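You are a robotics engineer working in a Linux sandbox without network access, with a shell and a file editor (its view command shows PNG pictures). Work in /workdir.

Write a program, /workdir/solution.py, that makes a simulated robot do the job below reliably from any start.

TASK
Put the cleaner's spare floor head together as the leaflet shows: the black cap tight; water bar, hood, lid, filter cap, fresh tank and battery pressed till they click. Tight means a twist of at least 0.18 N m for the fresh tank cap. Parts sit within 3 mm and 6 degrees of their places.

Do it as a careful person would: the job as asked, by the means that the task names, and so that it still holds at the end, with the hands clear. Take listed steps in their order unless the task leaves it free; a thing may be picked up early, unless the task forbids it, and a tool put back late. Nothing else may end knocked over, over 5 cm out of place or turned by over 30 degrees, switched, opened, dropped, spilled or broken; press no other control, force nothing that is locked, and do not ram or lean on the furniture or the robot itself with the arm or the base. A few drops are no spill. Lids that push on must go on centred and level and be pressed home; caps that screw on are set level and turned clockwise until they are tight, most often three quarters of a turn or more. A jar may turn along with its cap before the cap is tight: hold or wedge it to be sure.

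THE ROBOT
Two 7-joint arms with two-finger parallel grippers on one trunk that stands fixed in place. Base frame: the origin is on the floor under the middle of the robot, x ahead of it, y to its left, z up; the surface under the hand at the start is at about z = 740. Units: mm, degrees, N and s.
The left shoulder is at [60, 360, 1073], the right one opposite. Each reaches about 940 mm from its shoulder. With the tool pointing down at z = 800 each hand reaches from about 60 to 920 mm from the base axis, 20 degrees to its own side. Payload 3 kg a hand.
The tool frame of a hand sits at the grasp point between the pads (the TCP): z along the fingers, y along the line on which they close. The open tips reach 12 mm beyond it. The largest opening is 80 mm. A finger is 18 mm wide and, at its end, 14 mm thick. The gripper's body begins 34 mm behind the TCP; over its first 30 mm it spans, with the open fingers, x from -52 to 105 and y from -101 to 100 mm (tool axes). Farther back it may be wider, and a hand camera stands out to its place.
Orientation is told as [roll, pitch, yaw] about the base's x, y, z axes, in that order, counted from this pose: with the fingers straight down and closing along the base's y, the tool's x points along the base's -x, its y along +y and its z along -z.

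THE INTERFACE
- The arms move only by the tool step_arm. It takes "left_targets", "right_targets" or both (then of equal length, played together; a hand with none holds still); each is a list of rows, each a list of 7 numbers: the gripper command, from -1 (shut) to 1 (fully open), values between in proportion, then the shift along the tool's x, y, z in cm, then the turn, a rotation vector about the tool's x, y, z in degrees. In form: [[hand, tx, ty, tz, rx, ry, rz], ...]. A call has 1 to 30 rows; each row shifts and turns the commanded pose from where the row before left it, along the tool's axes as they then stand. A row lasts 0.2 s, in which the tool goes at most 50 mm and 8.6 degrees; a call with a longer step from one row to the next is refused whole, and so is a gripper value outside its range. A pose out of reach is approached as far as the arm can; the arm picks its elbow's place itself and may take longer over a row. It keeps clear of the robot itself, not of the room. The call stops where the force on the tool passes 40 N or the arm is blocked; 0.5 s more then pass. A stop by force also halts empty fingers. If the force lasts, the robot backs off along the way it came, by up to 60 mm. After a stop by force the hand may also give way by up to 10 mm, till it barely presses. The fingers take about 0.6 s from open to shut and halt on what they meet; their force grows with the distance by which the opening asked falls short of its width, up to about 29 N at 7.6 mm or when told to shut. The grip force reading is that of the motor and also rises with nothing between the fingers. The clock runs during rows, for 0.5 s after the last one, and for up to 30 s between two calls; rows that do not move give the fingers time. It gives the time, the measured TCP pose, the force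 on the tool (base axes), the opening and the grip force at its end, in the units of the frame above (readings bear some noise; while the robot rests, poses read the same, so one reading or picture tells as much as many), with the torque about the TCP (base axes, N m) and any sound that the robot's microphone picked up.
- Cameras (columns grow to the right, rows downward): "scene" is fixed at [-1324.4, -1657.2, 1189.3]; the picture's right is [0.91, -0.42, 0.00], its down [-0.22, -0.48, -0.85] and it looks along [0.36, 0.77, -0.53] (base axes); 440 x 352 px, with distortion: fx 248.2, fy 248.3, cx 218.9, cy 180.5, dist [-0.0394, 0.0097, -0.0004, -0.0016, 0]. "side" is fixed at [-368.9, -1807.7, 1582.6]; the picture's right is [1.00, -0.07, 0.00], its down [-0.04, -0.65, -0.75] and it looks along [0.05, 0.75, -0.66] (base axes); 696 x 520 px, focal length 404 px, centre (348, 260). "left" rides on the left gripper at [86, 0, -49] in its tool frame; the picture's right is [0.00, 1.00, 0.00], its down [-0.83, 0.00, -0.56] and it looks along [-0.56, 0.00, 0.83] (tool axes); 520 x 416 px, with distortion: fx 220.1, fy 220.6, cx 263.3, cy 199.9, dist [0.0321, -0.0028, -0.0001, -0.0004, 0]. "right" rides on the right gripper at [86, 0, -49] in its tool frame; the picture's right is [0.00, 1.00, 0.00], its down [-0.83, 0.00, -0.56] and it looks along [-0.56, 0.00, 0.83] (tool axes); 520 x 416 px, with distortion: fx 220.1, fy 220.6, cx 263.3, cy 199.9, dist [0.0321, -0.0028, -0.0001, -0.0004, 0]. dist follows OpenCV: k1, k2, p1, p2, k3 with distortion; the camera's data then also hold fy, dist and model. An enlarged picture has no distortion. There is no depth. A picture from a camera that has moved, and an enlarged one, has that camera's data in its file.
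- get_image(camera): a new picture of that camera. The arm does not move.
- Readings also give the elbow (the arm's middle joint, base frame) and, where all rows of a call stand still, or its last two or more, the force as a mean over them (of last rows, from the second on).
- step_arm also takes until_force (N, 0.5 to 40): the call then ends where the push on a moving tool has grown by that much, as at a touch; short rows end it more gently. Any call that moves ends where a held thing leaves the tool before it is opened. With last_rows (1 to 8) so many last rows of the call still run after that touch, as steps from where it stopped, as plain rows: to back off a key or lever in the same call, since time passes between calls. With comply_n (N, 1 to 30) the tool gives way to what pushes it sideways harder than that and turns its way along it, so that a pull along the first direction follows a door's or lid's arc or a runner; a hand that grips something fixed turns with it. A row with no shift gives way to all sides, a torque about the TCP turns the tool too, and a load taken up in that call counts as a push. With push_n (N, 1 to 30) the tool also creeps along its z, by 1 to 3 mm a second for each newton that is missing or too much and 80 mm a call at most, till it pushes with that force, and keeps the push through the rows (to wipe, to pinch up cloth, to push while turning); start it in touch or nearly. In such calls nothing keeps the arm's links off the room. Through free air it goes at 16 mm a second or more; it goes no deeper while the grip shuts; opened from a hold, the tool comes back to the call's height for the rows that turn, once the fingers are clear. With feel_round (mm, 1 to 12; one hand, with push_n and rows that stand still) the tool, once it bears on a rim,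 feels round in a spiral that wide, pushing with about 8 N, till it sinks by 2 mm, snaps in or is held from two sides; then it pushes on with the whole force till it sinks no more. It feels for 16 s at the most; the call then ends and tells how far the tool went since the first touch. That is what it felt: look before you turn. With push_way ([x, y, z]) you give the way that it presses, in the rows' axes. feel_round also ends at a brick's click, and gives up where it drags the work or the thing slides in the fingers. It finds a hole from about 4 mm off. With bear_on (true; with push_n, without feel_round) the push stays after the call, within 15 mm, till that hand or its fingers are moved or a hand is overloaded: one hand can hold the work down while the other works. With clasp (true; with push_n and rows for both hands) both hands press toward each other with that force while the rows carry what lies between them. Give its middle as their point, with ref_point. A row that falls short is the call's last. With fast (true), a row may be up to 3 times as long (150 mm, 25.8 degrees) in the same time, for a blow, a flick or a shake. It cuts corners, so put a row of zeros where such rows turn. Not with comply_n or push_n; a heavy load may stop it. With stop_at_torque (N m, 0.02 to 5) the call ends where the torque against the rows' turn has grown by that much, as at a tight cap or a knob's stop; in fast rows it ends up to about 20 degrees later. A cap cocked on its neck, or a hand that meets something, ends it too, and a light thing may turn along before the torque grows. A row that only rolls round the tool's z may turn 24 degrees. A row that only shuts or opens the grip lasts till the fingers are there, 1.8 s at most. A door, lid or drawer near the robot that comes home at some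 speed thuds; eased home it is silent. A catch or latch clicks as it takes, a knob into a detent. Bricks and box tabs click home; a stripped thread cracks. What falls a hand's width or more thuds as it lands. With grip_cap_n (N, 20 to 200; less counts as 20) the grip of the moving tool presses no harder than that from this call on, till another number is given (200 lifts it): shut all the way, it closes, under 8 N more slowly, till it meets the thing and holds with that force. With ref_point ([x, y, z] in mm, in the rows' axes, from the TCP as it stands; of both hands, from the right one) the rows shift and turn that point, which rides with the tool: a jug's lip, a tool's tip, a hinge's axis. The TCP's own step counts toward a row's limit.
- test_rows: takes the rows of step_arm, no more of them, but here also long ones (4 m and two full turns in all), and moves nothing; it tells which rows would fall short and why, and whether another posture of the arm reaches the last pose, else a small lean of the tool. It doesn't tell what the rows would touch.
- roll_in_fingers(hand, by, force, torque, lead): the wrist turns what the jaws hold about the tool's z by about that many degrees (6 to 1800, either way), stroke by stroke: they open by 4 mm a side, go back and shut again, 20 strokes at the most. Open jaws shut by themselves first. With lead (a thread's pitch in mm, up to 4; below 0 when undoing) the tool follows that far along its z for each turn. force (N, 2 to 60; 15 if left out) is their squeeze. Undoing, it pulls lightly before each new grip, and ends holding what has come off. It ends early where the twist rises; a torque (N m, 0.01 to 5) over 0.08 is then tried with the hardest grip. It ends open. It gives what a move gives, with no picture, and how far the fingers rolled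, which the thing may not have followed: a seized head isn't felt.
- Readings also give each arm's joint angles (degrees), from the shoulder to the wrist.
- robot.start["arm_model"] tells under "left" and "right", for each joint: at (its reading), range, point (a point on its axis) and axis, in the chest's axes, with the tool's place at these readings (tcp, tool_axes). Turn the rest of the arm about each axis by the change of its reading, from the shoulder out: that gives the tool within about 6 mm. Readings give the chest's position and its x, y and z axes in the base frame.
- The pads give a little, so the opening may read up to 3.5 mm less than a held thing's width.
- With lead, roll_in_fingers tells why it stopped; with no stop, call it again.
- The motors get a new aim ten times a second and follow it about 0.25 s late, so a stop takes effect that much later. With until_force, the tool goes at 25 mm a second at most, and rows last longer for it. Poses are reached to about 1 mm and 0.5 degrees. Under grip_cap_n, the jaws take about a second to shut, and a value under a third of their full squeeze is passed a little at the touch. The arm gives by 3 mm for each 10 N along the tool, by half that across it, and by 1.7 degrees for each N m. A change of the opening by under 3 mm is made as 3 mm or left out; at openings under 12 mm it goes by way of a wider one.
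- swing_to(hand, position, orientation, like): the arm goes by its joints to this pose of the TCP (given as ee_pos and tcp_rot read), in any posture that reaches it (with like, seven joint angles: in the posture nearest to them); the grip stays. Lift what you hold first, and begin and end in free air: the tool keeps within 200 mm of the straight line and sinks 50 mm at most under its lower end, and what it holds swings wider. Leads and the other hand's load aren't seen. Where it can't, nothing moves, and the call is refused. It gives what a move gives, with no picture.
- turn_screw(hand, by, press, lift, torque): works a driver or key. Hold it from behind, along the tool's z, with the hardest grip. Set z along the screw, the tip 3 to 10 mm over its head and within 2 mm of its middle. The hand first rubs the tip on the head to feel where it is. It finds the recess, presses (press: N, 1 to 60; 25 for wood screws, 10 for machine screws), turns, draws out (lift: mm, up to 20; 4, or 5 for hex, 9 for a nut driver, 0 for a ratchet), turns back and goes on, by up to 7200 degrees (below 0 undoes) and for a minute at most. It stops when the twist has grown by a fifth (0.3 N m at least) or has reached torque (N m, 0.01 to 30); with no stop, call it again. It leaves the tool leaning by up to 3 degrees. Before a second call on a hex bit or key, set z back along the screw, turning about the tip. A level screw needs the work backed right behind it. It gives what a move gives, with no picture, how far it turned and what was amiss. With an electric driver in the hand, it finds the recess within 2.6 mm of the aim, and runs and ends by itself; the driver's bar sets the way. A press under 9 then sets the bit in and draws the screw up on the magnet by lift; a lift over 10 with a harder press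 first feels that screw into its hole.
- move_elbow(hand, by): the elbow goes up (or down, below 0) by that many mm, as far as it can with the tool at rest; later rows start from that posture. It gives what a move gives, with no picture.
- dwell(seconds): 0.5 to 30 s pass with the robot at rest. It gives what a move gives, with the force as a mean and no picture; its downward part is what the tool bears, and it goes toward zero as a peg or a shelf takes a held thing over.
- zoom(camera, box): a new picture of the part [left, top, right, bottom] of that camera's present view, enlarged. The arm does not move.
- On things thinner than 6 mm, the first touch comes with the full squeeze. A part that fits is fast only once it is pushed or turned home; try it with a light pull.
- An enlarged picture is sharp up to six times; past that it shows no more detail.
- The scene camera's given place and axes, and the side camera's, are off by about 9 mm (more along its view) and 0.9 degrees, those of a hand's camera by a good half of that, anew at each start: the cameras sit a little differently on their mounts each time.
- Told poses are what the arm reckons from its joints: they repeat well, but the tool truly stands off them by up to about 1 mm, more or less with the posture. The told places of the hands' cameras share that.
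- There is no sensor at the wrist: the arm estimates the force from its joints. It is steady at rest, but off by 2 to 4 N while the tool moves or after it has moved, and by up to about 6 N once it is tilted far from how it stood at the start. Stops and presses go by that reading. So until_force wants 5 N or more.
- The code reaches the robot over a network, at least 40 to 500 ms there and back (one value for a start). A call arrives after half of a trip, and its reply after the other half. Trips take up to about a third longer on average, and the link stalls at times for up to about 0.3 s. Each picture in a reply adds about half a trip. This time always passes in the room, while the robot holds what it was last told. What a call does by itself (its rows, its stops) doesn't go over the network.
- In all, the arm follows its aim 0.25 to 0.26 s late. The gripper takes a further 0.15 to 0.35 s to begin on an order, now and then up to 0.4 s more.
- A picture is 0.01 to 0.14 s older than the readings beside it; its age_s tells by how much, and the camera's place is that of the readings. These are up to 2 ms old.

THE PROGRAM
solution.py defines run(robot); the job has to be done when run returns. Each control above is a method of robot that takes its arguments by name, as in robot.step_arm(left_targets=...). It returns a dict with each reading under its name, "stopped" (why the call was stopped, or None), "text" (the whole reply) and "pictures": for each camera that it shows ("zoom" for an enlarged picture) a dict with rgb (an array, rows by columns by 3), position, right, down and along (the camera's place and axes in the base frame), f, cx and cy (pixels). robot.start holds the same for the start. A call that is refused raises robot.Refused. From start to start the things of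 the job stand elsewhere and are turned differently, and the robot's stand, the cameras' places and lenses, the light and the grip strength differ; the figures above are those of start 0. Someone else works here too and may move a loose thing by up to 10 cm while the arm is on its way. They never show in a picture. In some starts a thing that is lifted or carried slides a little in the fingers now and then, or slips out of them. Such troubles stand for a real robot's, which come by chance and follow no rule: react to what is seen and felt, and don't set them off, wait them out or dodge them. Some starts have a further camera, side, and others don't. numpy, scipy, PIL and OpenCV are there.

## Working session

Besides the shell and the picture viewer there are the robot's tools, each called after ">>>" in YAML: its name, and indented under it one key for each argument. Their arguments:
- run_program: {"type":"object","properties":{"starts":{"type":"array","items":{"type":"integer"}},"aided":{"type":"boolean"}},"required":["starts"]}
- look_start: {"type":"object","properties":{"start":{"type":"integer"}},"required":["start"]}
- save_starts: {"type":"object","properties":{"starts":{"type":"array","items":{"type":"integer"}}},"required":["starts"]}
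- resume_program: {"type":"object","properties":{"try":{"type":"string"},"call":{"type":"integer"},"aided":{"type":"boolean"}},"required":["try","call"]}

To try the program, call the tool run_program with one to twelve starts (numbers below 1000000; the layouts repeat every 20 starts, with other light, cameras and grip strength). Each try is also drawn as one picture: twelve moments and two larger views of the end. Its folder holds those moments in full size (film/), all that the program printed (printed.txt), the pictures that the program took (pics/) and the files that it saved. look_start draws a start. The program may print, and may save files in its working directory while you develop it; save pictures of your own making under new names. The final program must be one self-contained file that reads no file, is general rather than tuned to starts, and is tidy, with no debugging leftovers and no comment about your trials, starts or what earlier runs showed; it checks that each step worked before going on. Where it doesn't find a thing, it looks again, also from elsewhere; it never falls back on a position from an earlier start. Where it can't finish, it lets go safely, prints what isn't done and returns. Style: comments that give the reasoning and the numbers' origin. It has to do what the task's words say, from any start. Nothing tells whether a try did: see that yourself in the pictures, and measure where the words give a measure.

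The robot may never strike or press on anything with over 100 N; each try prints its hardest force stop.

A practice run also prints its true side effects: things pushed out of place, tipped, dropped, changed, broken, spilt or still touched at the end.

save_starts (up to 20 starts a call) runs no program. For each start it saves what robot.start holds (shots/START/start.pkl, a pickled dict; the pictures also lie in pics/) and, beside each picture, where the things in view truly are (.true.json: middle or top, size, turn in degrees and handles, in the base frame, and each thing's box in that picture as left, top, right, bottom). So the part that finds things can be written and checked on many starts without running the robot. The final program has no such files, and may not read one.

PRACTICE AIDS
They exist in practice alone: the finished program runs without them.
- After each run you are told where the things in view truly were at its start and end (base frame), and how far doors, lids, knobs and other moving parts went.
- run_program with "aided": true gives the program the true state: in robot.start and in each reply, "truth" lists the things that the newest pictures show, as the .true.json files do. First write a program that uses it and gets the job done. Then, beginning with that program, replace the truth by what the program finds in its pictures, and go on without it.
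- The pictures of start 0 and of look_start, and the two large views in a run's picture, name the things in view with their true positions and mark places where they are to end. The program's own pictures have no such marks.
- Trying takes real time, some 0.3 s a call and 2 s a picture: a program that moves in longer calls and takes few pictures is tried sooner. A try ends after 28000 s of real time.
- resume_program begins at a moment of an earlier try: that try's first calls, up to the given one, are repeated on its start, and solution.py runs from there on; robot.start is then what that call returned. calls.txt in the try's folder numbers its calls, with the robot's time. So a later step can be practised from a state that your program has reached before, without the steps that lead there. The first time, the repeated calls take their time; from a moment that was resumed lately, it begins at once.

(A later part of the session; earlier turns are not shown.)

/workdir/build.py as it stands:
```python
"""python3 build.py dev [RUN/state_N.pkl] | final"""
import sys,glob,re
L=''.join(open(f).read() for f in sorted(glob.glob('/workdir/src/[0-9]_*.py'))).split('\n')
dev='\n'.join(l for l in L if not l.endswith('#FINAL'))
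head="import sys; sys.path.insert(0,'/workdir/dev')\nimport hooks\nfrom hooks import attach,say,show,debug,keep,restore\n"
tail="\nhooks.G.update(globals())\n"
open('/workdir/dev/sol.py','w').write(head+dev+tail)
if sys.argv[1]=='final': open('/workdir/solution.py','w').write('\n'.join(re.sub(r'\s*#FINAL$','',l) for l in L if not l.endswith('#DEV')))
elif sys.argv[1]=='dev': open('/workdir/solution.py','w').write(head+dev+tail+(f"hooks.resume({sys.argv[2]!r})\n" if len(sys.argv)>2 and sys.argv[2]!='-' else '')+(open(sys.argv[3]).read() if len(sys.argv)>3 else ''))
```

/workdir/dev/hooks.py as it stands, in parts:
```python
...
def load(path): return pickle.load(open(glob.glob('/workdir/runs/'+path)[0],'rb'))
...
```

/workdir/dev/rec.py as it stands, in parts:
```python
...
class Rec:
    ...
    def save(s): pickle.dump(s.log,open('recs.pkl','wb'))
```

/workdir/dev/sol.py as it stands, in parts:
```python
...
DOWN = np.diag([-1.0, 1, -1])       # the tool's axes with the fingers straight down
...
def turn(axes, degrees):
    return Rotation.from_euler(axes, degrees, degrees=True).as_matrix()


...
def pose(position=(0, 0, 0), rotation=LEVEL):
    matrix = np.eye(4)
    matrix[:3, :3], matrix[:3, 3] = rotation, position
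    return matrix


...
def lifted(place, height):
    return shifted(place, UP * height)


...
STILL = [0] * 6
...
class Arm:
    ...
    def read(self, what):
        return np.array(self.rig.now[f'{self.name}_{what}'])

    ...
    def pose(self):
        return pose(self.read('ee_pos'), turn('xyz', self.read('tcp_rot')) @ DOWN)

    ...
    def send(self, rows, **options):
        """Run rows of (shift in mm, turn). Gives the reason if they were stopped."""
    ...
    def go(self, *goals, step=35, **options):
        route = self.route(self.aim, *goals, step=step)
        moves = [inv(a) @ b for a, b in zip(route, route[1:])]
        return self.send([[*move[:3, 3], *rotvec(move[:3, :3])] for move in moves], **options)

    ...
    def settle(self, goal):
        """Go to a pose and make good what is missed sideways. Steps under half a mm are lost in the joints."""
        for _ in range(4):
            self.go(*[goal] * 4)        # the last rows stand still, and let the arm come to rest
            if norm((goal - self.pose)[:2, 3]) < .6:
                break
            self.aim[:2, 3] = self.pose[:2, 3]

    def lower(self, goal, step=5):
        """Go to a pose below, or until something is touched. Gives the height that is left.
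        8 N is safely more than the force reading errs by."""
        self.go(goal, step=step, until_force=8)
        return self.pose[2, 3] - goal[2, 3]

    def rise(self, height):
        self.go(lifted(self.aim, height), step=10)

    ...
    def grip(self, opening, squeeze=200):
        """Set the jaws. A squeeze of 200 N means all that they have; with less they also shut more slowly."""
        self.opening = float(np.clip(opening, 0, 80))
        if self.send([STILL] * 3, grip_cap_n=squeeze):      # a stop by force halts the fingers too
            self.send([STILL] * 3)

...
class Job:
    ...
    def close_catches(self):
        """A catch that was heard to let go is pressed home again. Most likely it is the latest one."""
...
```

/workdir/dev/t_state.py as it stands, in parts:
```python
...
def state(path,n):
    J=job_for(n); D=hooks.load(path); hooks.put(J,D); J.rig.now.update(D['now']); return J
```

```bash
cd /workdir && cat dev/x_pop.py; ls -d runs/*/ | wc -l; python3 - <<'EOF'
import glob,json,numpy as np
from PIL import Image
# find big leaflet pictures
for f in sorted(glob.glob('/workdir/runs/00[1-4]*/pics/*zoom.png'))[:60]: print(f.split('runs/')[1],Image.open(f).size,end='; ')
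EOF
```

```text
def run(robot):
    D=hooks.load('031_start41/state_16.pkl'); rb=hooks._attach(robot); rb.start={**D['now'],**rb.start,'pictures':D['pictures']}; rb.start.pop('heard',None); rb.state.update(D['now'])
    job=Job(rb); arm=job.arms[0]; arm.opening=52
    T0=pose([425.6,64.0,863.6],turn('z',-162.6)@DOWN); rng=np.random.default_rng(0); res={}
    for k in range(12):
        off=np.r_[rng.uniform(-.6,.6,2),0]
        for m in 'ABC':
            arm.go(T0@pose(rotation=turn('z',30))); arm.settle(shifted(T0,off)); c0=job.rig.clicks; p0=arm.pose; heard=''
            def g(w,**o):
                arm.opening=w; r=job.rig.call('step_arm',left_targets=[[w/40-1]+STILL]*3,**o); return str(r.get('heard',''))
            if m=='A': heard+=g(0,grip_cap_n=200)
            if m=='B': heard+=g(0,grip_cap_n=20)
            if m=='C': heard+=g(45,grip_cap_n=200)+g(40.5)
            f=arm.read('finger_force'); heard+=g(52)
            res.setdefault(m,[]).append(('P' if 'pop' in heard else '-')+f'{((p0-T0)[:3,3]@T0[:3,:3])[1]:.1f}/{f:.0f}')
            if job.rig.clicks<c0: res[m][-1]+='!'; g(0); arm.send([[0,0,4,0,0,0],STILL,STILL,[0,0,-4,0,0,0]]); g(52)
    for m in res: print(m,*res[m])
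111
003_start0/pics/004_zoom.png (520, 417); 003_start0/pics/005_zoom.png (520, 417); 003_start0/pics/006_zoom.png (520, 417); 003_start0/pics/007_zoom.png (520, 417); 003_start0/pics/008_zoom.png (520, 417); 003_start0/pics/009_zoom.png (520, 417); 003_start0/pics/010_zoom.png (520, 417); 003_start0/pics/011_zoom.png (520, 417); 003_start0/pics/012_zoom.png (520, 417); 004_start0/pics/004_zoom.png (520, 417); 004_start0/pics/005_zoom.png (520, 417); 004_start0/pics/006_zoom.png (520, 417); 004_start0/pics/007_zoom.png (520, 417); 004_start0/pics/008_zoom.png (520, 417); 004_start0/pics/009_zoom.png (520, 417); 004_start0/pics/010_zoom.png (520, 417); 004_start0/pics/011_zoom.png (520, 417); 004_start0/pics/012_zoom.png (520, 417); 004_start0/pics/013_zoom.png (520, 417); 004_start0/pics/014_zoom.png (520, 417); 004_start0/pics/015_zoom.png (520, 417); 004_start0/pics/016_zoom.png (520, 417); 004_start0/pics/017_zoom.png (520, 417); 004_start0/pics/018_zoom.png (520, 417); 004_start0/pics/019_zoom.png (520, 417); 004_start0/pics/020_zoom.png (440, 351); 004_start0/pics/021_zoom.png (696, 520); 
```

```bash
cd /workdir && ls -d runs/00[1-5]*; for d in runs/001* runs/002* ; do ls $d/pics | grep png | tr '\n' ' '; echo; done; python3 - <<'EOF'
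import glob
from PIL import Image,ImageDraw
fs=sorted(glob.glob('/workdir/runs/00[1-3]*/pics/*zoom.png'))[:24]
im=Image.new('RGB',(6*220,4*176))
for i,f in enumerate(fs):
    im.paste(Image.open(f).convert('RGB').resize((220,176)),(i%6*220,i//6*176)); ImageDraw.Draw(im).text((i%6*220+2,i//6*176+2),f.split('runs/')[1].replace('_start0/pics',''),fill='red')
im.save('/workdir/dev/t.png')
EOF
```

```text
runs/002_start1
runs/003_start0
runs/004_start0
runs/005_start18

000_left.png 000_right.png 000_scene.png 000_side.png ls: cannot access 'runs/001*/pics': No such file or directory
```

View /workdir/dev/t.png

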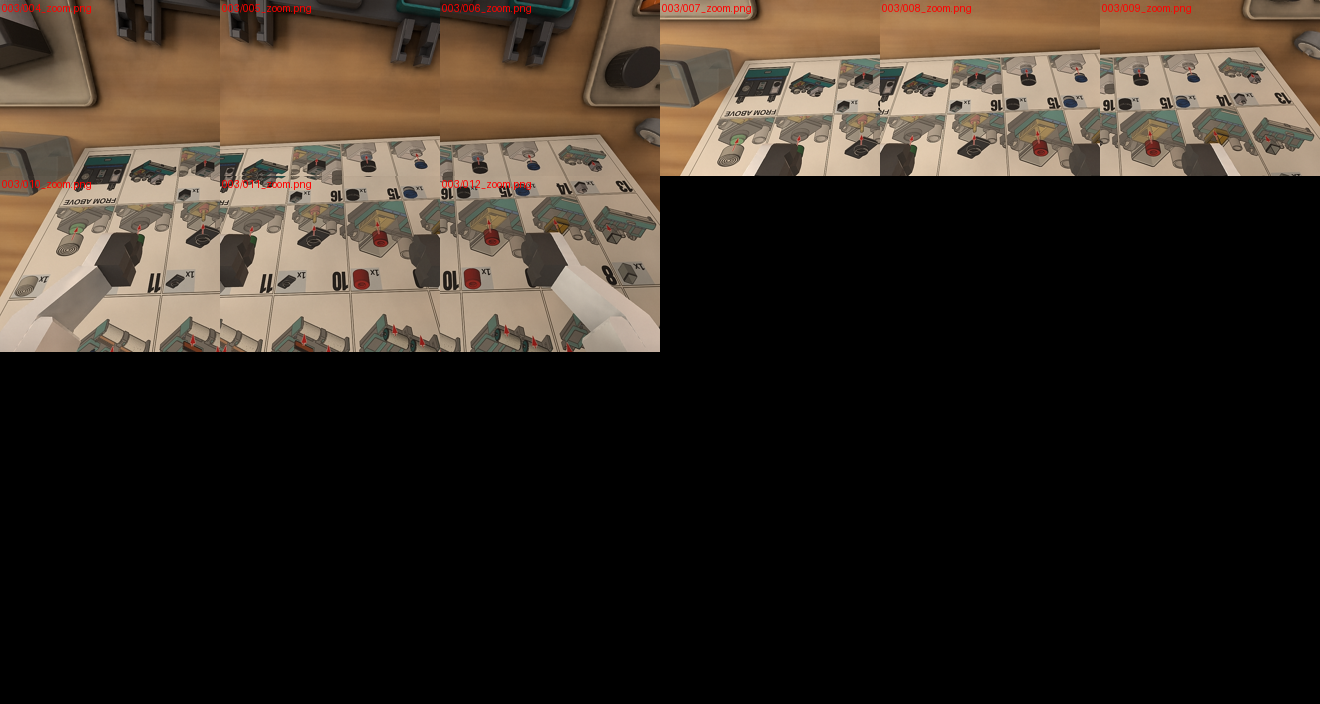

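```bash
cd /workdir && sed -n '/def screw_on/,/# ---- the steps/p' dev/job_before_strokes.py; for d in runs/0[12]*_* runs/03[0-3]*; do [ -f $d/moves.txt ] && [ $(grep -c 'turned' $d/moves.txt) -gt 0 ] && echo "$(basename $d) strokes=$(grep -c 'turned' $d/moves.txt) pops=$(grep -c 'pop' $d/moves.txt)"; done | tr '\n' ';'; for d in runs/03[23]*; do echo $d; head -c 1200 $d/printed.txt; done; cat dev/rec.py
```

```text
    def screw_on(self, arm, cap):
        """Turn the cap clockwise, stroke by stroke, until it bears well over the 0.18 N m asked."""
        for arm in sorted(self.arms, key=lambda other: other is not arm):
            start = self.first_stroke(arm, cap)
            if start is not None:
                break
        else:
            raise Unfinished('there is no room to turn the black cap')
        self.make_way_for(arm)
        arm.opening, turned, borne, rows = 52, 0, [], round(STROKE / 7.5)
        self.travel(arm, lifted(start, 30))
        arm.lower(start)

        def centred():
            """The shut jaws draw the hand onto the cap's axis, and so tell where that is along their line."""
            closing = arm.pose[:3, 1] * [1, 1, 0]
            return shifted(start, .5 * closing * (closing @ (arm.pose - start)[:3, 3]))
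        while turned < 1500 and len(borne) < 60:        # up to a turn to find the thread, and two in it
            arm.settle(lifted(start, -PITCH * max(turned - 180, 0) / 360))
            idle = arm.read('torque')[2]
            arm.grip(0)
            if abs(arm.read('grip_width') - 41) > 4:
                break
            start = centred()
            # The hand follows the thread, and a mm more (3 N) to keep the cap in it.
            stopped = arm.send([[0, 0, (PITCH * STROKE / 360 + 1) / rows, 0, 0, 7.5]] * rows, stop_at_torque=.3)
            start = centred()
            # The reading errs by up to 0.15 N m after a move, so 0.45 is aimed at, in two readings running.
            twists = [arm.read('torque')[2] - idle]
            while (stopped or twists[0] > .25) and len(twists) < 9 and np.mean(twists[-2:]) < .45:
                arm.send([[0, 0, 0, 0, 0, 3.5], STILL, STILL])
                twists.append(arm.read('torque')[2] - idle)
            turned += angle(arm.pose, start)
            held = arm.read('torque')[2]
            arm.grip(52)
            borne.append((held - arm.read('torque')[2] + np.mean(twists[-2:])) / 2)
            say(' turned', round(turned), np.round(twists, 2), round(borne[-1], 2), 'clicks', self.rig.clicks)  #DEV
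            if borne[-1] > .38 or len(borne) > 2 and min(borne[-3:]) > .26:
                arm.rise(45)
                return
        arm.grip(52)
        arm.rise(45)
        self.laid = None        # it has not found the thread, so it is set on anew
        raise Trouble('the cap does not come tight')

    # ---- the steps
021_start20 strokes=10 pops=4;023_start20 strokes=19 pops=1;024_start20 strokes=19 pops=0;025_start24 strokes=18 pops=1;025_start25 strokes=19 pops=0;025_start39 strokes=19 pops=0;026_start22 strokes=18 pops=4;026_start30 strokes=19 pops=1;026_start31 strokes=19 pops=1;026_start32 strokes=18 pops=1;026_start34 strokes=18 pops=1;027_start22 strokes=36 pops=0;028_start33 strokes=36 pops=1;029_start22 strokes=36 pops=2;031_start41 strokes=34 pops=1;031_start43 strokes=36 pops=1;031_start46 strokes=34 pops=0;031_start47 strokes=36 pops=1;031_start48 strokes=35 pops=0;031_start49 strokes=35 pops=1;runs/032_start41
A --0.1/44 -0.4/44 --0.3/43 -0.3/44 --0.8/44 P0.6/44 -0.9/44 -0.2/44 -0.3/44 --0.1/44 -0.2/43 -0.3/44
B -0.1/17 --0.3/17 --0.2/18 -0.2/17 --0.4/16 -0.3/17 -0.5/17 --0.0/17 --0.2/17 --0.1/18 -0.4/16 --0.7/17
C -0.3/17 -0.2/17 -0.1/17 --0.4/17 --0.4/17 -0.4/17 -0.8/17 -0.2/16 -0.1/17 --0.2/17 -0.4/17 --0.5/17
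runs/033_start55
runs/033_start56
"""recording wrapper round the robot, for practice only"""
import pickle,time,sys
class Rec:
    def __init__(s,robot,verbose=True):
        s._r=robot; s.start=robot.start; s.Refused=robot.Refused; s.log=[]; s.tag=''; s.state={k:v for k,v in robot.start.items() if k not in('pictures','text')}; s.verbose=verbose; s.n=0; s.calls=0; s.limit=1900; s.t0=time.time(); s.file=open('moves.txt','w')
    def __getattr__(s,name):
        f=getattr(s._r,name)
        def call(**a):
            s.calls+=1
            if s.calls>s.limit or time.time()-s.t0>6000: raise SystemExit('practice cap')
            r=f(**a); s.n+=1
            s.state.update({k:v for k,v in r.items() if k not in('pictures','text')})
            if name in('get_image','zoom'):
                h=a['camera']; st=s.state
                s.log.append(dict(hand=h,tag=s.tag,pic=r['pictures']['zoom' if name=='zoom' else h],zoom=name=='zoom',box=a.get('box'),call=s.n,truth=r.get('truth'),
                   **({k:st[h+'_'+v] for k,v in dict(pos='ee_pos',rot='tcp_rot',w='grip_width',q='joint angles').items()} if h in('left','right') else {}),
                   both={g:(st[g+'_ee_pos'],st[g+'_tcp_rot']) for g in('left','right')}))
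            elif name!='test_rows':
                h=a.get('hand') or ('left' if 'left_targets' in a else 'right')
                extra=[l for l in r['text'].split('\n') if not l.startswith(('stopped','time_s','left_','right_','chest','left joints','right joints')) and l.strip()]
                opt={k:v for k,v in a.items() if 'targets' not in k and k!='hand'}
                s.out(bool(opt or extra or r['stopped']),f"   #{s.n} {r['time_s']:.0f}s {name[:4]} {h[0]} {r[h+'_ee_pos']} {r[h+'_tcp_rot']} F{r[h+'_force']} T{r[h+'_torque']} w{r[h+'_grip_width']} g{r[h+'_finger_force']}",opt or '',('STOP '+str(r['stopped'])[:400 if 'limit' in r['stopped'] else 90]) if r['stopped'] else '',*extra, ('q'+str([round(x) for x in r[h+'_joint angles']])) if s.verbose==3 else '')
            return r
        return call
    def out(s,loud,*a):
        print(*a,file=s.file,flush=True)
        if loud and s.verbose>1: print(*a)
    def save(s): pickle.dump(s.log,open('recs.pkl','wb'))
```

```bash
cd /workdir && grep -n "step 16" -A42 runs/036_start94/moves.txt | cut -c1-170; grep -h "pushed\|^fresh" -A0 runs/036_start94/moves.txt | cut -c1-100; grep -n "^fresh" -A24 runs/036_start94/moves.txt | cut -c1-170 | tail -14
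```

```text
358:[step 16 at call 289, 621 s]
359-cap left cost 5.4 pick [762.2 427.  760.4   0.    0.  -90.7] place [526.7 248.2 871.1  -0.    0.4 -20.9] room 4.3 7.7
360-   #290 550s step l [761.7, 427.3, 852.9] [0.0, -0.1, -90.6] F[-0.1, -0.4, 0.0] T[0.01, 0.01, -0.12] w79.9 g0.0   
361- seen [ 1.1  2.1  1.2 -0.8  0.8 -0.7] 0.72 0.6 [0.48 0.62]
362-   #292 551s step l [763.9, 429.7, 816.8] [0.0, -0.7, -91.1] F[0.7, 1.1, 0.6] T[-0.07, 0.19, -0.06] w55.8 g0.1   
363-   #293 554s step l [763.6, 430.3, 762.2] [0.0, -0.7, -91.6] F[-1.2, 0.2, 0.2] T[0.04, -0.05, -0.01] w55.8 g0.0 {'until_force': 8}  
364-   #294 556s step l [763.6, 430.5, 761.9] [0.0, -0.7, -91.6] F[-1.2, 0.0, -0.1] T[0.05, -0.04, -0.02] w41.1 g43.1 {'grip_cap_n': 200}  
365-   #295 558s step l [763.3, 430.1, 791.5] [0.0, -0.7, -91.6] F[0.6, -1.0, -1.9] T[0.13, 0.14, -0.09] w41.1 g43.3   
366-   #296 562s step l [527.0, 247.5, 896.9] [-0.1, 0.2, -20.7] F[0.4, 0.9, -0.5] T[-0.12, 0.11, -0.01] w41.1 g42.8   
367- held [-0.5 -0.1 -0.2 -0.  -0.3  0. ] 0.68 wide [-0.5 -0.2 -0.5] 0.68
368- seat [-0.1 -0.1 -0.2] 0.52
369- holder [-0.2  0.1  0.3] 0.66
370-   #298 564s step l [524.7, 248.9, 887.3] [-0.3, 0.9, -20.7] F[2.3, -0.2, 1.0] T[0.05, 0.2, -0.05] w41.1 g43.5   
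371-   #299 565s step l [525.2, 248.8, 882.4] [-0.2, 0.9, -20.7] F[0.6, -0.4, 0.5] T[0.03, 0.03, -0.07] w41.1 g43.2   
372-   #300 566s step l [525.1, 248.2, 870.5] [-0.1, 1.0, -20.7] F[0.7, 0.7, 0.4] T[-0.03, 0.09, 0.03] w41.1 g43.1 {'until_force': 8}  
373- short -0.9 off [-0.1 -0.4] drop 6.0
374-   #301 568s step l [525.0, 248.2, 870.6] [-0.1, 1.0, -20.7] F[0.6, 0.8, 0.5] T[-0.05, 0.08, 0.02] w49.3 g0.0 {'grip_cap_n': 200}  
375-   #302 570s step l [524.8, 248.7, 915.8] [-0.1, 1.0, -20.7] F[1.1, 0.6, -1.4] T[-0.08, 0.11, -0.17] w49.3 g0.1   
376-   #303 571s step l [526.1, 247.5, 945.0] [0.2, 0.1, -20.7] F[0.6, 0.8, -1.8] T[-0.07, 0.0, -0.18] w79.9 g0.0   
377- check [-0.   0.1 -0.7  1.6 -0.1 -0. ] 0.66 free [-0.1  0.1 -0.5  1.9 -0.  -0.4] 0.67
378-   #305 575s step l [526.4, 247.9, 944.9] [0.0, 0.3, -110.7] F[0.4, 0.0, -0.5] T[0.06, 0.01, -0.08] w79.9 g0.0   
379- check [ 0.5  0.2 -0.9  1.1  0.3 -0.3] 0.6 free [ 0.5  0.2 -0.8  1.2  0.7 -0.5] 0.59
380-   #307 578s step l [526.0, 247.9, 894.0] [0.2, 0.4, -81.1] F[1.0, -0.6, 1.0] T[0.15, 0.23, -0.05] w52.0 g0.1   
381-   #308 580s step l [527.2, 247.7, 864.4] [0.3, 0.4, -81.2] F[1.3, -0.2, 0.0] T[0.08, 0.12, -0.01] w52.0 g0.2 {'until_force': 8}  
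382-   #309 581s step l [526.7, 248.2, 864.3] [0.2, 0.4, -81.2] F[-0.1, -0.7, 0.0] T[0.1, 0.02, -0.05] w52.0 g0.0   
383-   #310 583s step l [526.9, 248.2, 864.3] [0.2, 0.4, -81.1] F[-0.1, -0.7, -0.3] T[0.08, 0.0, -0.04] w41.1 g17.3 {'grip_cap_n': 20}  
384-   #311 585s step l [526.9, 248.2, 864.1] [0.2, 0.4, -110.9] F[-0.1, 0.6, 2.4] T[0.02, 0.12, -0.03] w40.8 g41.8 {'stop_at_torque': 0.3, 'grip_cap_n': 200}  
385-   #312 587s step l [526.8, 248.1, 863.1] [0.2, 0.4, -111.1] F[-0.6, 0.6, 0.8] T[-0.04, 0.03, -0.01] w51.7 g0.0 {'grip_cap_n': 200}  
386- turned 30 [0.02] 0.0 clicks 5
387-   #313 589s step l [526.4, 248.0, 864.0] [0.3, 0.4, -80.8] F[0.7, -0.2, -1.0] T[0.16, 0.18, -0.16] w51.7 g0.1   
388-   #314 591s step l [526.7, 248.1, 864.1] [0.3, 0.3, -80.8] F[0.7, -0.2, -0.8] T[0.18, 0.14, -0.2] w41.5 g16.7 {'grip_cap_n': 20}  
389-   #315 593s step l [526.7, 248.1, 863.8] [0.3, 0.5, -111.2] F[-1.2, 0.2, 3.3] T[0.11, 0.1, 0.07] w41.1 g41.4 {'stop_at_torque': 0.3, 'grip_cap_n': 200}  
390-   #316 594s step l [526.6, 247.9, 862.7] [0.2, 0.5, -110.7] F[0.1, 0.0, 1.0] T[0.11, 0.17, 0.07] w52.0 g0.0 {'grip_cap_n': 200}  
391- turned 60 [0.23] 0.12 clicks 5
392-   #317 597s step l [526.8, 248.2, 863.6] [0.2, 0.4, -80.9] F[0.0, -0.7, -0.3] T[0.09, 0.05, -0.09] w52.0 g0.0   
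393-   #318 599s step l [526.6, 248.1, 863.5] [0.3, 0.4, -81.0] F[0.3, -0.4, -0.6] T[0.06, 0.11, -0.09] w41.5 g16.5 {'grip_cap_n': 20}  
394-   #319 600s step l [526.7, 248.1, 863.3] [0.2, 0.5, -111.3] F[-0.7, 0.4, 2.1] T[0.0, 0.16, -0.07] w41.1 g41.4 {'stop_at_torque': 0.3, 'grip_cap_n': 200}  
395-   #320 602s step l [526.7, 248.1, 862.5] [0.2, 0.5, -110.8] F[0.4, -0.6, 0.9] T[0.09, 0.14, -0.11] w52.4 g0.1 {'grip_cap_n': 200}  
396- turned 90 [0.02] 0.03 clicks 5
397-   #321 604s step l [526.3, 248.0, 863.7] [0.3, 0.4, -81.1] F[0.0, 0.4, -0.8] T[0.01, 0.06, -0.03] w52.4 g0.0   
398-   #322 606s step l [526.5, 248.0, 863.7] [0.3, 0.4, -81.1] F[0.1, -0.5, -0.5] T[0.08, 0.05, -0.04] w41.1 g17.0 {'grip_cap_n': 20}  
399-   #323 607s step l [526.7, 247.9, 863.5] [0.1, 0.5, -110.9] F[-0.9, -0.3, 1.6] T[0.06, -0.04, -0.15] w40.8 g41.4 {'stop_at_torque': 0.3, 'grip_cap_n': 200}  heard: p
400-   #324 609s step l [526.1, 248.2, 862.4] [-0.2, 0.3, -111.0] F[0.8, -0.3, 0.0] T[0.11, 0.14, -0.09] w51.7 g0.1 {'grip_cap_n': 200}  heard: snap 
 pushed 0.3 True
--
 pushed 0.1 True
--
 pushed 0.5 True
--
 pushed -0.4 True
--
fresh left cost 4.5 pick [ 602.  -176.1  808.9    0.     0.4   -0.7] place [550.5 246.3 826.5   0.  
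--
 pushed 0.4 True
328-   #267 504s step l [548.5, 245.3, 846.6] [0.0, 0.2, -5.9] F[-1.0, 0.6, -1.0] T[0.05, -0.07, 0.01] w50.7 g43.0   
329-   #268 506s step l [548.6, 246.1, 827.4] [0.0, 0.2, -5.9] F[0.0, -0.7, -0.5] T[0.15, -0.05, -0.13] w50.7 g43.0 {'until_force': 8} STOP stopped in row 5 (left hand): 
330- short 1.9 off [-0.   0.8] drop 0.0
331-   #269 507s step l [548.9, 245.2, 827.0] [0.1, 0.1, -5.9] F[-1.0, 1.6, 10.0] T[0.12, 0.04, -0.13] w50.7 g43.2 {'push_n': 11, 'push_way': [-0.0034906514152237326, -2.
332-   #270 509s step l [549.1, 245.1, 826.9] [0.2, 0.2, -5.9] F[-2.2, 2.6, 14.8] T[0.15, 0.24, -0.11] w50.7 g43.2 {'push_n': 15, 'push_way': [-0.0034906514152237326, -2.
333-   #271 511s step l [548.6, 245.7, 825.9] [0.1, 0.2, -5.9] F[-4.4, 2.3, 17.7] T[0.07, 0.29, -0.07] w50.7 g42.6 {'push_n': 19, 'push_way': [-0.0034906514152237326, -2.
334-   #272 512s step l [548.6, 245.6, 825.9] [0.1, 0.2, -5.9] F[-1.0, 4.4, 8.9] T[0.06, 0.23, -0.09] w50.7 g43.1   
335- pushed 0.4 True
336-   #273 514s step l [548.5, 245.7, 825.9] [0.1, 0.2, -5.9] F[1.3, 0.5, -0.1] T[0.04, 0.12, -0.07] w58.5 g0.1 {'grip_cap_n': 200}  
337-   #274 516s step l [548.2, 245.0, 868.1] [0.1, 0.2, -5.9] F[0.1, 0.0, -1.5] T[0.07, 0.07, -0.11] w58.5 g0.1   
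338-[step 15 at call 274, 583 s]
339-sieve left cost 5.1 pick [ 410.  -206.5  767.5    0.7    0.4 -120.7] place [526.6 247.7 863.4  -0.1   0.3 -35.9] room 10 3.7
340-   #275 522s step l [411.5, -207.1, 849.9] [-0.1, 0.0, -120.4] F[-0.6, 1.0, 0.0] T[-0.01, 0.07, -0.05] w79.9 g0.1   
341- seen [ 1.2  1.4 -0.6  0.  -0.3 -0.1] 0.71 0.68 [0.87 0.85]
```

```bash
cd /workdir && cat > dev/x_pop2.py <<'EOF'

def run(robot):
    D=hooks.load('036_start94/state_16.pkl'); rb=hooks._attach(robot); rb.start={**D['now'],**rb.start,'pictures':D['pictures']}; rb.start.pop('heard',None); rb.state.update(D['now'])
    job=Job(rb); arm=job.arms[0]; arm.opening=52
    T0=pose([526.6,248.0,863.6],turn('z',-96)@DOWN); job.rig.clicks=0
    for push in (0,7,14,21):
        out=[]
        for name,d in (('+x',[1,0,0]),('-x',[-1,0,0]),('+y',[0,1,0]),('-y',[0,-1,0])):
            arm.settle(T0); arm.grip(0,squeeze=20); arm.grip(0)
            arm.send([[0,0,push*.3/3,0,0,0]]*3+[STILL]*2); f0=arm.read('force'); p0=arm.pose; n=0; t0=arm.read('torque')
            while job.rig.clicks>=0 and n<8:
                fb=arm.read('force'); arm.send([[*(.4*np.array(d)),0,0,0],STILL,STILL]); n+=1
            out.append(f"{name}: n={n} pop={job.rig.clicks<0} fz={f0[2]:.0f} before={np.round((fb-f0)@T0[:3,:3],1)} at={np.round((arm.read('force')-f0)@T0[:3,:3],1)} moved={np.round((inv(p0)@arm.pose)[:3,3],1)}")
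            arm.send([[*(-.4*n*np.array(d)),-push*.3,0,0,0],STILL]); arm.grip(52); out[-1]+=f' after={job.rig.clicks}'
            if job.rig.clicks<0: arm.settle(T0); arm.grip(0,squeeze=20); arm.send([[0,0,2,0,0,0]]*3+[STILL,STILL,[0,0,-6,0,0,0]]); arm.grip(52); out[-1]+=f' then={job.rig.clicks}'; job.rig.clicks=0
        print('push',push,*out,sep='\n  ')
EOF
python3 build.py dev - dev/x_pop2.py
```

```text
(no output)
```

>>> resume_program:
  try: "036_start94"
  call: 321

```text
start 94: the program crashed; ended at 618 s after 10 calls; force stops 0; side effects: head tank cap is still touched; picture: runs/044_start94/film.png
truly, at the start (base frame, mm): floor head chassis middle [508.0, 157.0, 778.0], turned -96.0 degrees; rear wheel middle [623.0, 477.0, 766.0], turned -90.0 degrees; short roller middle [381.0, 409.0, 767.0], turned -90.0 degrees; lint comb middle [519.0, 409.0, 758.0], turned -90.0 degrees; rear wheel middle [623.0, 423.0, 766.0], turned -90.0 degrees; short roller middle [458.0, 409.0, 767.0], turned -90.0 degrees; lint comb middle [577.0, 429.0, 758.0], turned 87.0 degrees; small dirty-water tank middle [603.0, -85.0, 783.0], turned -91.0 degrees; dirt basket middle [603.0, -263.0, 777.0], turned -91.0 degrees; red float middle [409.0, -127.0, 756.0], turned -107.0 degrees; foam filter middle [423.0, -75.0, 755.0], turned -91.0 degrees; inlet sieve middle [411.0, -205.0, 755.0], turned -91.0 degrees; water bar middle [366.0, -172.0, 757.0], turned -91.0 degrees; roller hood middle [502.0, 550.0, 763.0], turned 0.0 degrees; dirty tank lid middle [475.0, -261.0, 757.0], turned -91.0 degrees; filter cap middle [495.0, -78.0, 757.0], turned -91.0 degrees
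truly, at the end (base frame, mm): floor head chassis middle [508.0, 157.0, 778.0], turned -96.0 degrees; rear wheel middle [632.0, 237.0, 763.0], turned -96.0 degrees; short roller middle [414.0, 235.0, 765.0], turned -96.0 degrees; lint comb middle [435.0, 96.0, 776.0], turned -96.0 degrees; rear wheel middle [614.0, 54.0, 763.0], turned -96.0 degrees; short roller middle [400.0, 100.0, 765.0], turned -96.0 degrees; lint comb middle [449.0, 232.0, 776.0], turned 84.0 degrees; small dirty-water tank middle [532.0, 62.0, 801.0], turned 84.0 degrees; dirt basket middle [532.0, 63.0, 799.0], turned -96.0 degrees; red float middle [531.0, 63.0, 782.0], turned -125.0 degrees; foam filter middle [532.0, 62.0, 860.0], turned -48.0 degrees; inlet sieve middle [526.0, 250.0, 847.0], turned -5.0 degrees; water bar middle [471.0, 161.0, 776.0], turned -96.0 degrees; roller hood middle [414.0, 167.0, 799.0], turned -96.0 degrees; dirty tank lid middle [532.0, 62.0, 848.0], turned -96.0 degrees; filter cap middle [532.0, 62.0, 863.0], turned -156.0 degrees
Traceback (most recent call last):
  File "solution.py", line 2108, in run
    arm.send([[*(-.4*n*np.array(d)),-push*.3,0,0,0],STILL]); arm.grip(52); out[-1]+=f' after={job.rig.clicks}'
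    ~~~~~~~~^^^^^^^^^^^^^^^^^^^^^^^^^^^^^^^^^^^^^^^^^^^^^^^
  File "solution.py", line 899, in send
    batch = np.array(rows[first:first + 30], float)
ValueError: setting an array element with a sequence. The requested array has an inhomogeneous shape after 1 dimensions. The detected shape was (2,) + inhomogeneous part.
```

```bash
cd /workdir && sed -i 's/\[\[\*(-.4\*n\*np.array(d)),-push\*.3,0,0,0\],STILL\]/[[*(-.4*n*np.array(d)-[0,0,push*.3]),0,0,0],STILL]/' dev/x_pop2.py && python3 build.py dev - dev/x_pop2.py
```

```text
(no output)
```

>>> resume_program:
  try: "036_start94"
  call: 321

```text
start 94: the program ran to its end; ended at 914 s after 226 calls; force stops 0; side effects: none; picture: runs/045_start94/film.png
truly, at the start (base frame, mm): floor head chassis middle [508.0, 157.0, 778.0], turned -96.0 degrees; rear wheel middle [623.0, 477.0, 766.0], turned -90.0 degrees; short roller middle [381.0, 409.0, 767.0], turned -90.0 degrees; lint comb middle [519.0, 409.0, 758.0], turned -90.0 degrees; rear wheel middle [623.0, 423.0, 766.0], turned -90.0 degrees; short roller middle [458.0, 409.0, 767.0], turned -90.0 degrees; lint comb middle [577.0, 429.0, 758.0], turned 87.0 degrees; small dirty-water tank middle [603.0, -85.0, 783.0], turned -91.0 degrees; dirt basket middle [603.0, -263.0, 777.0], turned -91.0 degrees; red float middle [409.0, -127.0, 756.0], turned -107.0 degrees; foam filter middle [423.0, -75.0, 755.0], turned -91.0 degrees; inlet sieve middle [411.0, -205.0, 755.0], turned -91.0 degrees; water bar middle [366.0, -172.0, 757.0], turned -91.0 degrees; roller hood middle [502.0, 550.0, 763.0], turned 0.0 degrees; dirty tank lid middle [475.0, -261.0, 757.0], turned -91.0 degrees; filter cap middle [495.0, -78.0,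 757.0], turned -91.0 degrees
truly, at the end (base frame, mm): floor head chassis middle [508.0, 157.0, 778.0], turned -96.0 degrees; rear wheel middle [632.0, 237.0, 763.0], turned -96.0 degrees; rear wheel middle [614.0, 53.0, 763.0], turned -96.0 degrees; small dirty-water tank middle [532.0, 62.0, 801.0], turned 84.0 degrees; water bar middle [471.0, 161.0, 776.0], turned -96.0 degrees; roller hood middle [414.0, 167.0, 799.0], turned -96.0 degrees; dirty tank lid middle [532.0, 62.0, 848.0], turned -96.0 degrees; filter cap middle [532.0, 62.0, 863.0], turned -156.0 degrees; small fresh-water tank middle [549.0, 245.0, 807.0], turned -96.0 degrees; fresh tank cap middle [526.0, 247.0, 857.0], turned 163.0 degrees; battery pack middle [496.0, -166.0, 768.0], turned -91.0 degrees; parts tray middle [502.0, 465.0, 746.0], turned -90.0 degrees; leaflet middle [794.0, 137.0, 873.0], turned -93.0 degrees; station foot middle [515.0, 150.0, 525.0], turned -90.0 degrees; parts tray middle [510.0, 485.0, 506.0], turned -90.0 degrees; parts tray middle [504.0, -174.0, 747.0], turned -91.0 degrees
push
  0
  +x: n=6 pop=True fz=-1 before=[-3.2 -0.5 -0.4] at=[-2.6 -0.6 -2.7] moved=[ 2.   0.2 -0.2] after=0
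  -x: n=6 pop=True fz=1 before=[3.5 0.4 0.2] at=[3.2 0.8 0.2] moved=[-1.7  0.2 -0.4] after=0
  +y: n=7 pop=True fz=-0 before=[ 0.5 -4.4 -1.2] at=[ 0.1 -5.1 -4.6] moved=[-0.6  2.1 -1.7] after=-1 then=-1
  -y: n=8 pop=False fz=-2 before=[ 0.4  3.8 -0.4] at=[ 0.3  3.5 -0.4] moved=[ 0.4 -2.1  0.1] after=0
push
  7
  +x: n=8 pop=False fz=4 before=[-1.9 -0.4 -1.4] at=[-3.8 -0.  -1.2] moved=[ 1.9  0.1 -0.1] after=0
  -x: n=8 pop=False fz=3 before=[ 1.6 -1.9 -1.1] at=[ 2.1 -1.8 -1.2] moved=[-1.9  0.2  0.1] after=0
  +y: n=8 pop=False fz=4 before=[-0.2 -3.9 -1.6] at=[-0.9 -5.  -3.3] moved=[ 0.4  1.3 -0.4] after=0
  -y: n=8 pop=False fz=5 before=[-0.8  5.1  3.6] at=[-0.4  6.1  4.4] moved=[-0.2 -2.   0.4] after=0
push
  14
  +x: n=8 pop=False fz=9 before=[-2.4  1.4 -0.8] at=[-2.   1.2 -0.5] moved=[ 1.6 -0.2  0. ] after=0
  -x: n=8 pop=False fz=9 before=[ 2.1 -0.5 -1. ] at=[2.9 1.2 0.2] moved=[-2.4 -0.   0. ] after=0
  +y: n=8 pop=False fz=9 before=[ 1.6 -6.  -1.9] at=[ 1.4 -5.9 -1.7] moved=[-0.1  1.2 -0.2] after=0
  -y: n=8 pop=False fz=10 before=[-0.7  2.2  1.3] at=[-0.5  3.3  2. ] moved=[-0.2 -1.8  0.3] after=0
push
  21
  +x: n=8 pop=False fz=15 before=[-2.9  0.7 -1. ] at=[-2.7  0.8 -1.1] moved=[ 1.6 -0.2  0.1] after=0
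  -x: n=8 pop=False fz=14 before=[1.5 0.5 0.5] at=[1.4 0.8 0.3] moved=[-2.1  0.   0.2] after=0
  +y: n=8 pop=False fz=12 before=[ 2.7 -6.  -4.2] at=[ 1.2 -8.3 -5.4] moved=[-0.   1.4 -0.2] after=0
  -y: n=8 pop=False fz=14 before=[-0.1  4.   0.1] at=[-1.1  5.1  1.1] moved=[-0.1 -2.2  0.3] after=0
```

```bash
cd /workdir && python3 - <<'EOF'
s=open('dev/x_pop2.py').read()
s=s.replace("for push in (0,7,14,21):","for push in (21,12,6,0):")
s=s.replace("arm.send([[0,0,2,0,0,0]]*3+[STILL,STILL,[0,0,-6,0,0,0]])","arm.send([[0,0,2,0,0,0]]*6+[STILL,STILL,[0,0,-12,0,0,0]])").replace("; job.rig.clicks=0\n        print","\n        print")
open('dev/x_pop2.py','w').write(s)
EOF
python3 build.py dev - dev/x_pop2.py
```

```text
(no output)
```

>>> resume_program:
  try: "036_start94"
  call: 321

```text
start 94: the program ran to its end; ended at 906 s after 196 calls; force stops 1, the hardest at 40 N; side effects: none; picture: runs/046_start94/film.png
truly, at the start (base frame, mm): floor head chassis middle [508.0, 157.0, 778.0], turned -96.0 degrees; rear wheel middle [623.0, 477.0, 766.0], turned -90.0 degrees; short roller middle [381.0, 409.0, 767.0], turned -90.0 degrees; lint comb middle [519.0, 409.0, 758.0], turned -90.0 degrees; rear wheel middle [623.0, 423.0, 766.0], turned -90.0 degrees; short roller middle [458.0, 409.0, 767.0], turned -90.0 degrees; lint comb middle [577.0, 429.0, 758.0], turned 87.0 degrees; small dirty-water tank middle [603.0, -85.0, 783.0], turned -91.0 degrees; dirt basket middle [603.0, -263.0, 777.0], turned -91.0 degrees; red float middle [409.0, -127.0, 756.0], turned -107.0 degrees; foam filter middle [423.0, -75.0, 755.0], turned -91.0 degrees; inlet sieve middle [411.0, -205.0, 755.0], turned -91.0 degrees; water bar middle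 [366.0, -172.0, 757.0], turned -91.0 degrees; roller hood middle [502.0, 550.0, 763.0], turned 0.0 degrees; dirty tank lid middle [475.0, -261.0, 757.0], turned -91.0 degrees; filter cap middle [495.0, -78.0, 757.0], turned -91.0 degrees
truly, at the end (base frame, mm): floor head chassis middle [508.0, 157.0, 778.0], turned -96.0 degrees; rear wheel middle [632.0, 237.0, 763.0], turned -96.0 degrees; rear wheel middle [614.0, 54.0, 763.0], turned -96.0 degrees; small dirty-water tank middle [532.0, 62.0, 801.0], turned 84.0 degrees; water bar middle [471.0, 161.0, 776.0], turned -96.0 degrees; roller hood middle [414.0, 167.0, 799.0], turned -96.0 degrees; dirty tank lid middle [532.0, 62.0, 848.0], turned -96.0 degrees; filter cap middle [532.0, 62.0, 863.0], turned -156.0 degrees; small fresh-water tank middle [549.0, 245.0, 807.0], turned -95.0 degrees; fresh tank cap middle [526.0, 248.0, 857.0], turned 163.0 degrees; battery pack middle [496.0, -166.0, 768.0], turned -91.0 degrees; parts tray middle [502.0, 465.0, 746.0], turned -90.0 degrees; leaflet middle [794.0, 137.0, 873.0], turned -93.0 degrees; station foot middle [515.0, 150.0, 525.0], turned -90.0 degrees; parts tray middle [510.0, 485.0, 506.0], turned -90.0 degrees; parts tray middle [504.0, -174.0, 747.0], turned -91.0 degrees
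push
  21
  +x: n=8 pop=True fz=17 before=[-4.9  1.2  0.5] at=[-4.8  2.1  1.1] moved=[0.8 1.  0.2] after=0
  -x: n=6 pop=True fz=18 before=[3.2 0.5 0.1] at=[3.6 0.2 0.4] moved=[-0.6  0.6  0. ] after=0
  +y: n=8 pop=False fz=14 before=[-0.5 -6.4 -2. ] at=[ 1.2 -8.6 -2.7] moved=[ 0.   0.2 -0. ] after=0
  -y: n=8 pop=False fz=15 before=[-1.4  9.   2.6] at=[-1.4  8.6  2.6] moved=[-0.  -0.1  0. ] after=0
push
  12
  +x: n=7 pop=True fz=7 before=[-3.3 -0.4  0. ] at=[-4.5  1.   0.8] moved=[ 0.9  0.3 -0.1] after=0
  -x: n=6 pop=True fz=8 before=[3.5 0.4 0. ] at=[ 2.6  1.4 -0.1] moved=[-1.5  0.2 -0.3] after=-1 then=-1
  +y: n=0 pop=True fz=10 before=[4.9 0.8 2. ] at=[0. 0. 0.] moved=[-0.  0.  0.] after=-1 then=-1
  -y: n=0 pop=True fz=7 before=[ 3.8  1.2 -1.1] at=[0. 0. 0.] moved=[0. 0. 0.] after=-1 then=-1
push
  6
  +x: n=0 pop=True fz=5 before=[ 5.  -2.6 -3. ] at=[0. 0. 0.] moved=[0. 0. 0.] after=-1 then=-1
  -x: n=0 pop=True fz=2 before=[ 4.9 -3.4 -5.6] at=[0. 0. 0.] moved=[ 0. -0.  0.] after=-1 then=-1
  +y: n=0 pop=True fz=2 before=[ 5.1 -3.2 -5.4] at=[0. 0. 0.] moved=[ 0. -0. -0.] after=-1 then=-1
  -y: n=0 pop=True fz=4 before=[ 4.3 -1.8 -3.2] at=[0. 0. 0.] moved=[0. 0. 0.] after=-1 then=-1
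push
  0
  +x: n=0 pop=True fz=-1 before=[ 5.5 -3.6 -8.4] at=[0. 0. 0.] moved=[-0.  0. -0.] after=-1 then=-1
  -x: n=0 pop=True fz=-1 before=[ 4.1 -2.3 -9. ] at=[0. 0. 0.] moved=[ 0.  0. -0.] after=-1 then=-1
  +y: n=0 pop=True fz=-1 before=[ 5.9 -2.8 -8.3] at=[0. 0. 0.] moved=[ 0. -0.  0.] after=-1 then=-1
  -y: n=0 pop=True fz=-1 before=[ 5.7 -2.6 -8.4] at=[0. 0. 0.] moved=[-0.  0.  0.] after=-1 then=-1
```

```bash
cd /workdir && cat > dev/x_pop3.py <<'EOF'

def run(robot):
    D=hooks.load('036_start94/state_17.pkl'); rb=hooks._attach(robot); rb.start={**D['now'],**rb.start,'pictures':D['pictures']}; rb.start.pop('heard',None); rb.state.update(D['now'])
    job=Job(rb); hooks.put(job,D); arm=job.arms[0]; arm.opening=52
    for a in job.arms: a.aim=a.pose
    arm.rise(45); job.clicks_due=5; job.rig.clicks=4
    try: job.close_catches()
    except Unfinished as e: print(e)
    print('clicks',job.rig.clicks); print(open('moves.txt').read())
EOF
python3 build.py dev - dev/x_pop3.py; tail -2 runs/046_start94/calls.txt
```

```text
516 904.3 s step_arm
517 906.0 s step_arm
```

>>> resume_program:
  try: "046_start94"
  call: 517

```text
start 94: the program ran to its end; ended at 926 s after 9 calls; force stops 1, the hardest at 40 N; side effects: none; picture: runs/047_start94/film.png
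truly, at the start (base frame, mm): floor head chassis middle [508.0, 157.0, 778.0], turned -96.0 degrees; rear wheel middle [623.0, 477.0, 766.0], turned -90.0 degrees; short roller middle [381.0, 409.0, 767.0], turned -90.0 degrees; lint comb middle [519.0, 409.0, 758.0], turned -90.0 degrees; rear wheel middle [623.0, 423.0, 766.0], turned -90.0 degrees; short roller middle [458.0, 409.0, 767.0], turned -90.0 degrees; lint comb middle [577.0, 429.0, 758.0], turned 87.0 degrees; small dirty-water tank middle [603.0, -85.0, 783.0], turned -91.0 degrees; dirt basket middle [603.0, -263.0, 777.0], turned -91.0 degrees; red float middle [409.0, -127.0, 756.0], turned -107.0 degrees; foam filter middle [423.0, -75.0, 755.0], turned -91.0 degrees; inlet sieve middle [411.0, -205.0, 755.0], turned -91.0 degrees; water bar middle [366.0, -172.0, 757.0], turned -91.0 degrees; roller hood middle [502.0, 550.0, 763.0], turned 0.0 degrees; dirty tank lid middle [475.0, -261.0, 757.0], turned -91.0 degrees; filter cap middle [495.0, -78.0, 757.0], turned -91.0 degrees
truly, at the end (base frame, mm): floor head chassis middle [508.0, 157.0, 778.0], turned -96.0 degrees; rear wheel middle [632.0, 237.0, 763.0], turned -96.0 degrees; rear wheel middle [614.0, 54.0, 763.0], turned -96.0 degrees; small dirty-water tank middle [532.0, 62.0, 801.0], turned 84.0 degrees; water bar middle [471.0, 161.0, 776.0], turned -96.0 degrees; roller hood middle [414.0, 167.0, 799.0], turned -96.0 degrees; dirty tank lid middle [532.0, 62.0, 848.0], turned -96.0 degrees; filter cap middle [532.0, 62.0, 863.0], turned -156.0 degrees; small fresh-water tank middle [549.0, 246.0, 806.0], turned -96.0 degrees; fresh tank cap middle [527.0, 248.0, 856.0], turned 163.0 degrees; battery pack middle [496.0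, -166.0, 768.0], turned -91.0 degrees; leaflet middle [794.0, 137.0, 873.0], turned -93.0 degrees; parts tray middle [502.0, 465.0, 746.0], turned -90.0 degrees; station foot middle [515.0, 150.0, 525.0], turned -90.0 degrees; parts tray middle [504.0, -174.0, 747.0], turned -91.0 degrees; parts tray middle [510.0, 485.0, 506.0], turned -90.0 degrees
clicks 5
   #1 908s step l [526.8, 247.8, 908.9] [-0.1, 0.1, -95.6] F[0.8, -0.4, -1.9] T[0.04, 0.19, -0.24] w52.4 g0.1   stops so far: 1, the hardest at 40 N 
   #2 911s step l [559.5, 245.3, 875.4] [0.1, -0.1, -10.0] F[0.7, 0.1, -0.1] T[0.06, 0.17, -0.04] w0.0 g33.1   stops so far: 1, the hardest at 40 N 
   #3 913s step l [559.4, 245.4, 875.4] [0.1, -0.1, -10.1] F[0.7, 0.1, -0.1] T[0.05, 0.17, -0.04] w0.0 g33.2 {'grip_cap_n': 200}  stops so far: 1, the hardest at 40 N 
   #4 918s step l [559.2, 245.5, 845.8] [0.1, 0.0, -10.1] F[-0.3, 0.0, 0.7] T[0.11, 0.03, -0.11] w0.0 g33.6 {'until_force': 8} STOP stopped in row 21 (left hand): the force on the tool changed by as much as was asked; the  stops so far: 1, the hardest at 40 N 
   #5 920s step l [560.7, 245.3, 845.5] [0.1, -0.1, -10.1] F[-2.6, 0.0, 12.2] T[0.2, 0.15, -0.13] w0.0 g33.0 {'push_n': 11, 'push_way': [-2.710505431213761e-20, -0.001745328365898309, 0.9999984769132877]}  stops so far: 1, the hardest at 40 N 
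   #6 921s step l [560.3, 245.4, 845.4] [0.1, -0.2, -10.1] F[-2.0, -0.7, 14.0] T[0.23, 0.14, -0.14] w0.0 g33.9 {'push_n': 15, 'push_way': [-2.710505431213761e-20, -0.001745328365898309, 0.9999984769132877]}  stops so far: 1, the hardest at 40 N 
   #7 923s step l [559.4, 245.7, 844.6] [0.1, -0.1, -10.1] F[-6.2, 1.5, 19.3] T[0.18, 0.34, -0.16] w0.0 g33.0 {'push_n': 19, 'push_way': [-2.710505431213761e-20, -0.001745328365898309, 0.9999984769132877]}  heard: snap stops so far: 1, the hardest at 40 N 
   #8 924s step l [559.6, 245.7, 844.7] [0.0, -0.1, -10.1] F[-2.8, 0.1, 9.9] T[0.2, 0.17, -0.21] w0.0 g33.8   stops so far: 1, the hardest at 40 N 
 pressed 0.1 True
   #9 926s step l [559.6, 245.7, 876.8] [0.1, -0.1, -10.1] F[0.6, -1.6, -1.4] T[0.19, -0.01, -0.22] w0.0 g32.5   stops so far: 1, the hardest at 40 N
```

```bash
cd /workdir && cat > dev/x_tip.py <<'EOF'

def run(robot):
    D=hooks.load('036_start94/state_16.pkl'); rb=hooks._attach(robot); rb.start={**D['now'],**rb.start,'pictures':D['pictures']}; rb.start.pop('heard',None); rb.state.update(D['now'])
    job=Job(rb); hooks.put(job,D); arm=job.arms[0]
    for a in job.arms: a.aim=a.pose
    def truth():
        r=rb.get_image(camera='left')
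        return [(t.get('name'),t.get('middle'),t.get('turn',t.get('turned'))) for t in r.get('truth',[]) if 'fresh' in t.get('name','')]
    print(rb.get_image(camera='left').get('truth',[None])[0])
    top=pose([526.6,248.0,740+103.5+26+12],turn('z',-6)@DOWN)
    arm.opening=10
    for opening,force in ((10,6),(10,6),(0,6),(0,6),(16,8),(16,8)):
        arm.opening=opening
        arm.go(lifted(top,6)); arm.grip(opening); arm.settle(lifted(top,4)); print(truth())
        arm.lower(lifted(top,-12),step=1.5); z0=arm.pose[2,3]; f0=arm.read('force')
        arm.send([[0,0,0,0,0,15]]*12,push_n=force,push_way=[0,0,1])
        print(opening,force,'touch',round(z0,1),f0,'end',arm.pose[:3,3].round(1),arm.read('force'),arm.read('torque'),'clicks',job.rig.clicks)
        arm.rise(8)
    print(truth())
    print(open('moves.txt').read())
EOF
python3 build.py dev - dev/x_tip.py
```

```text
(no output)
```

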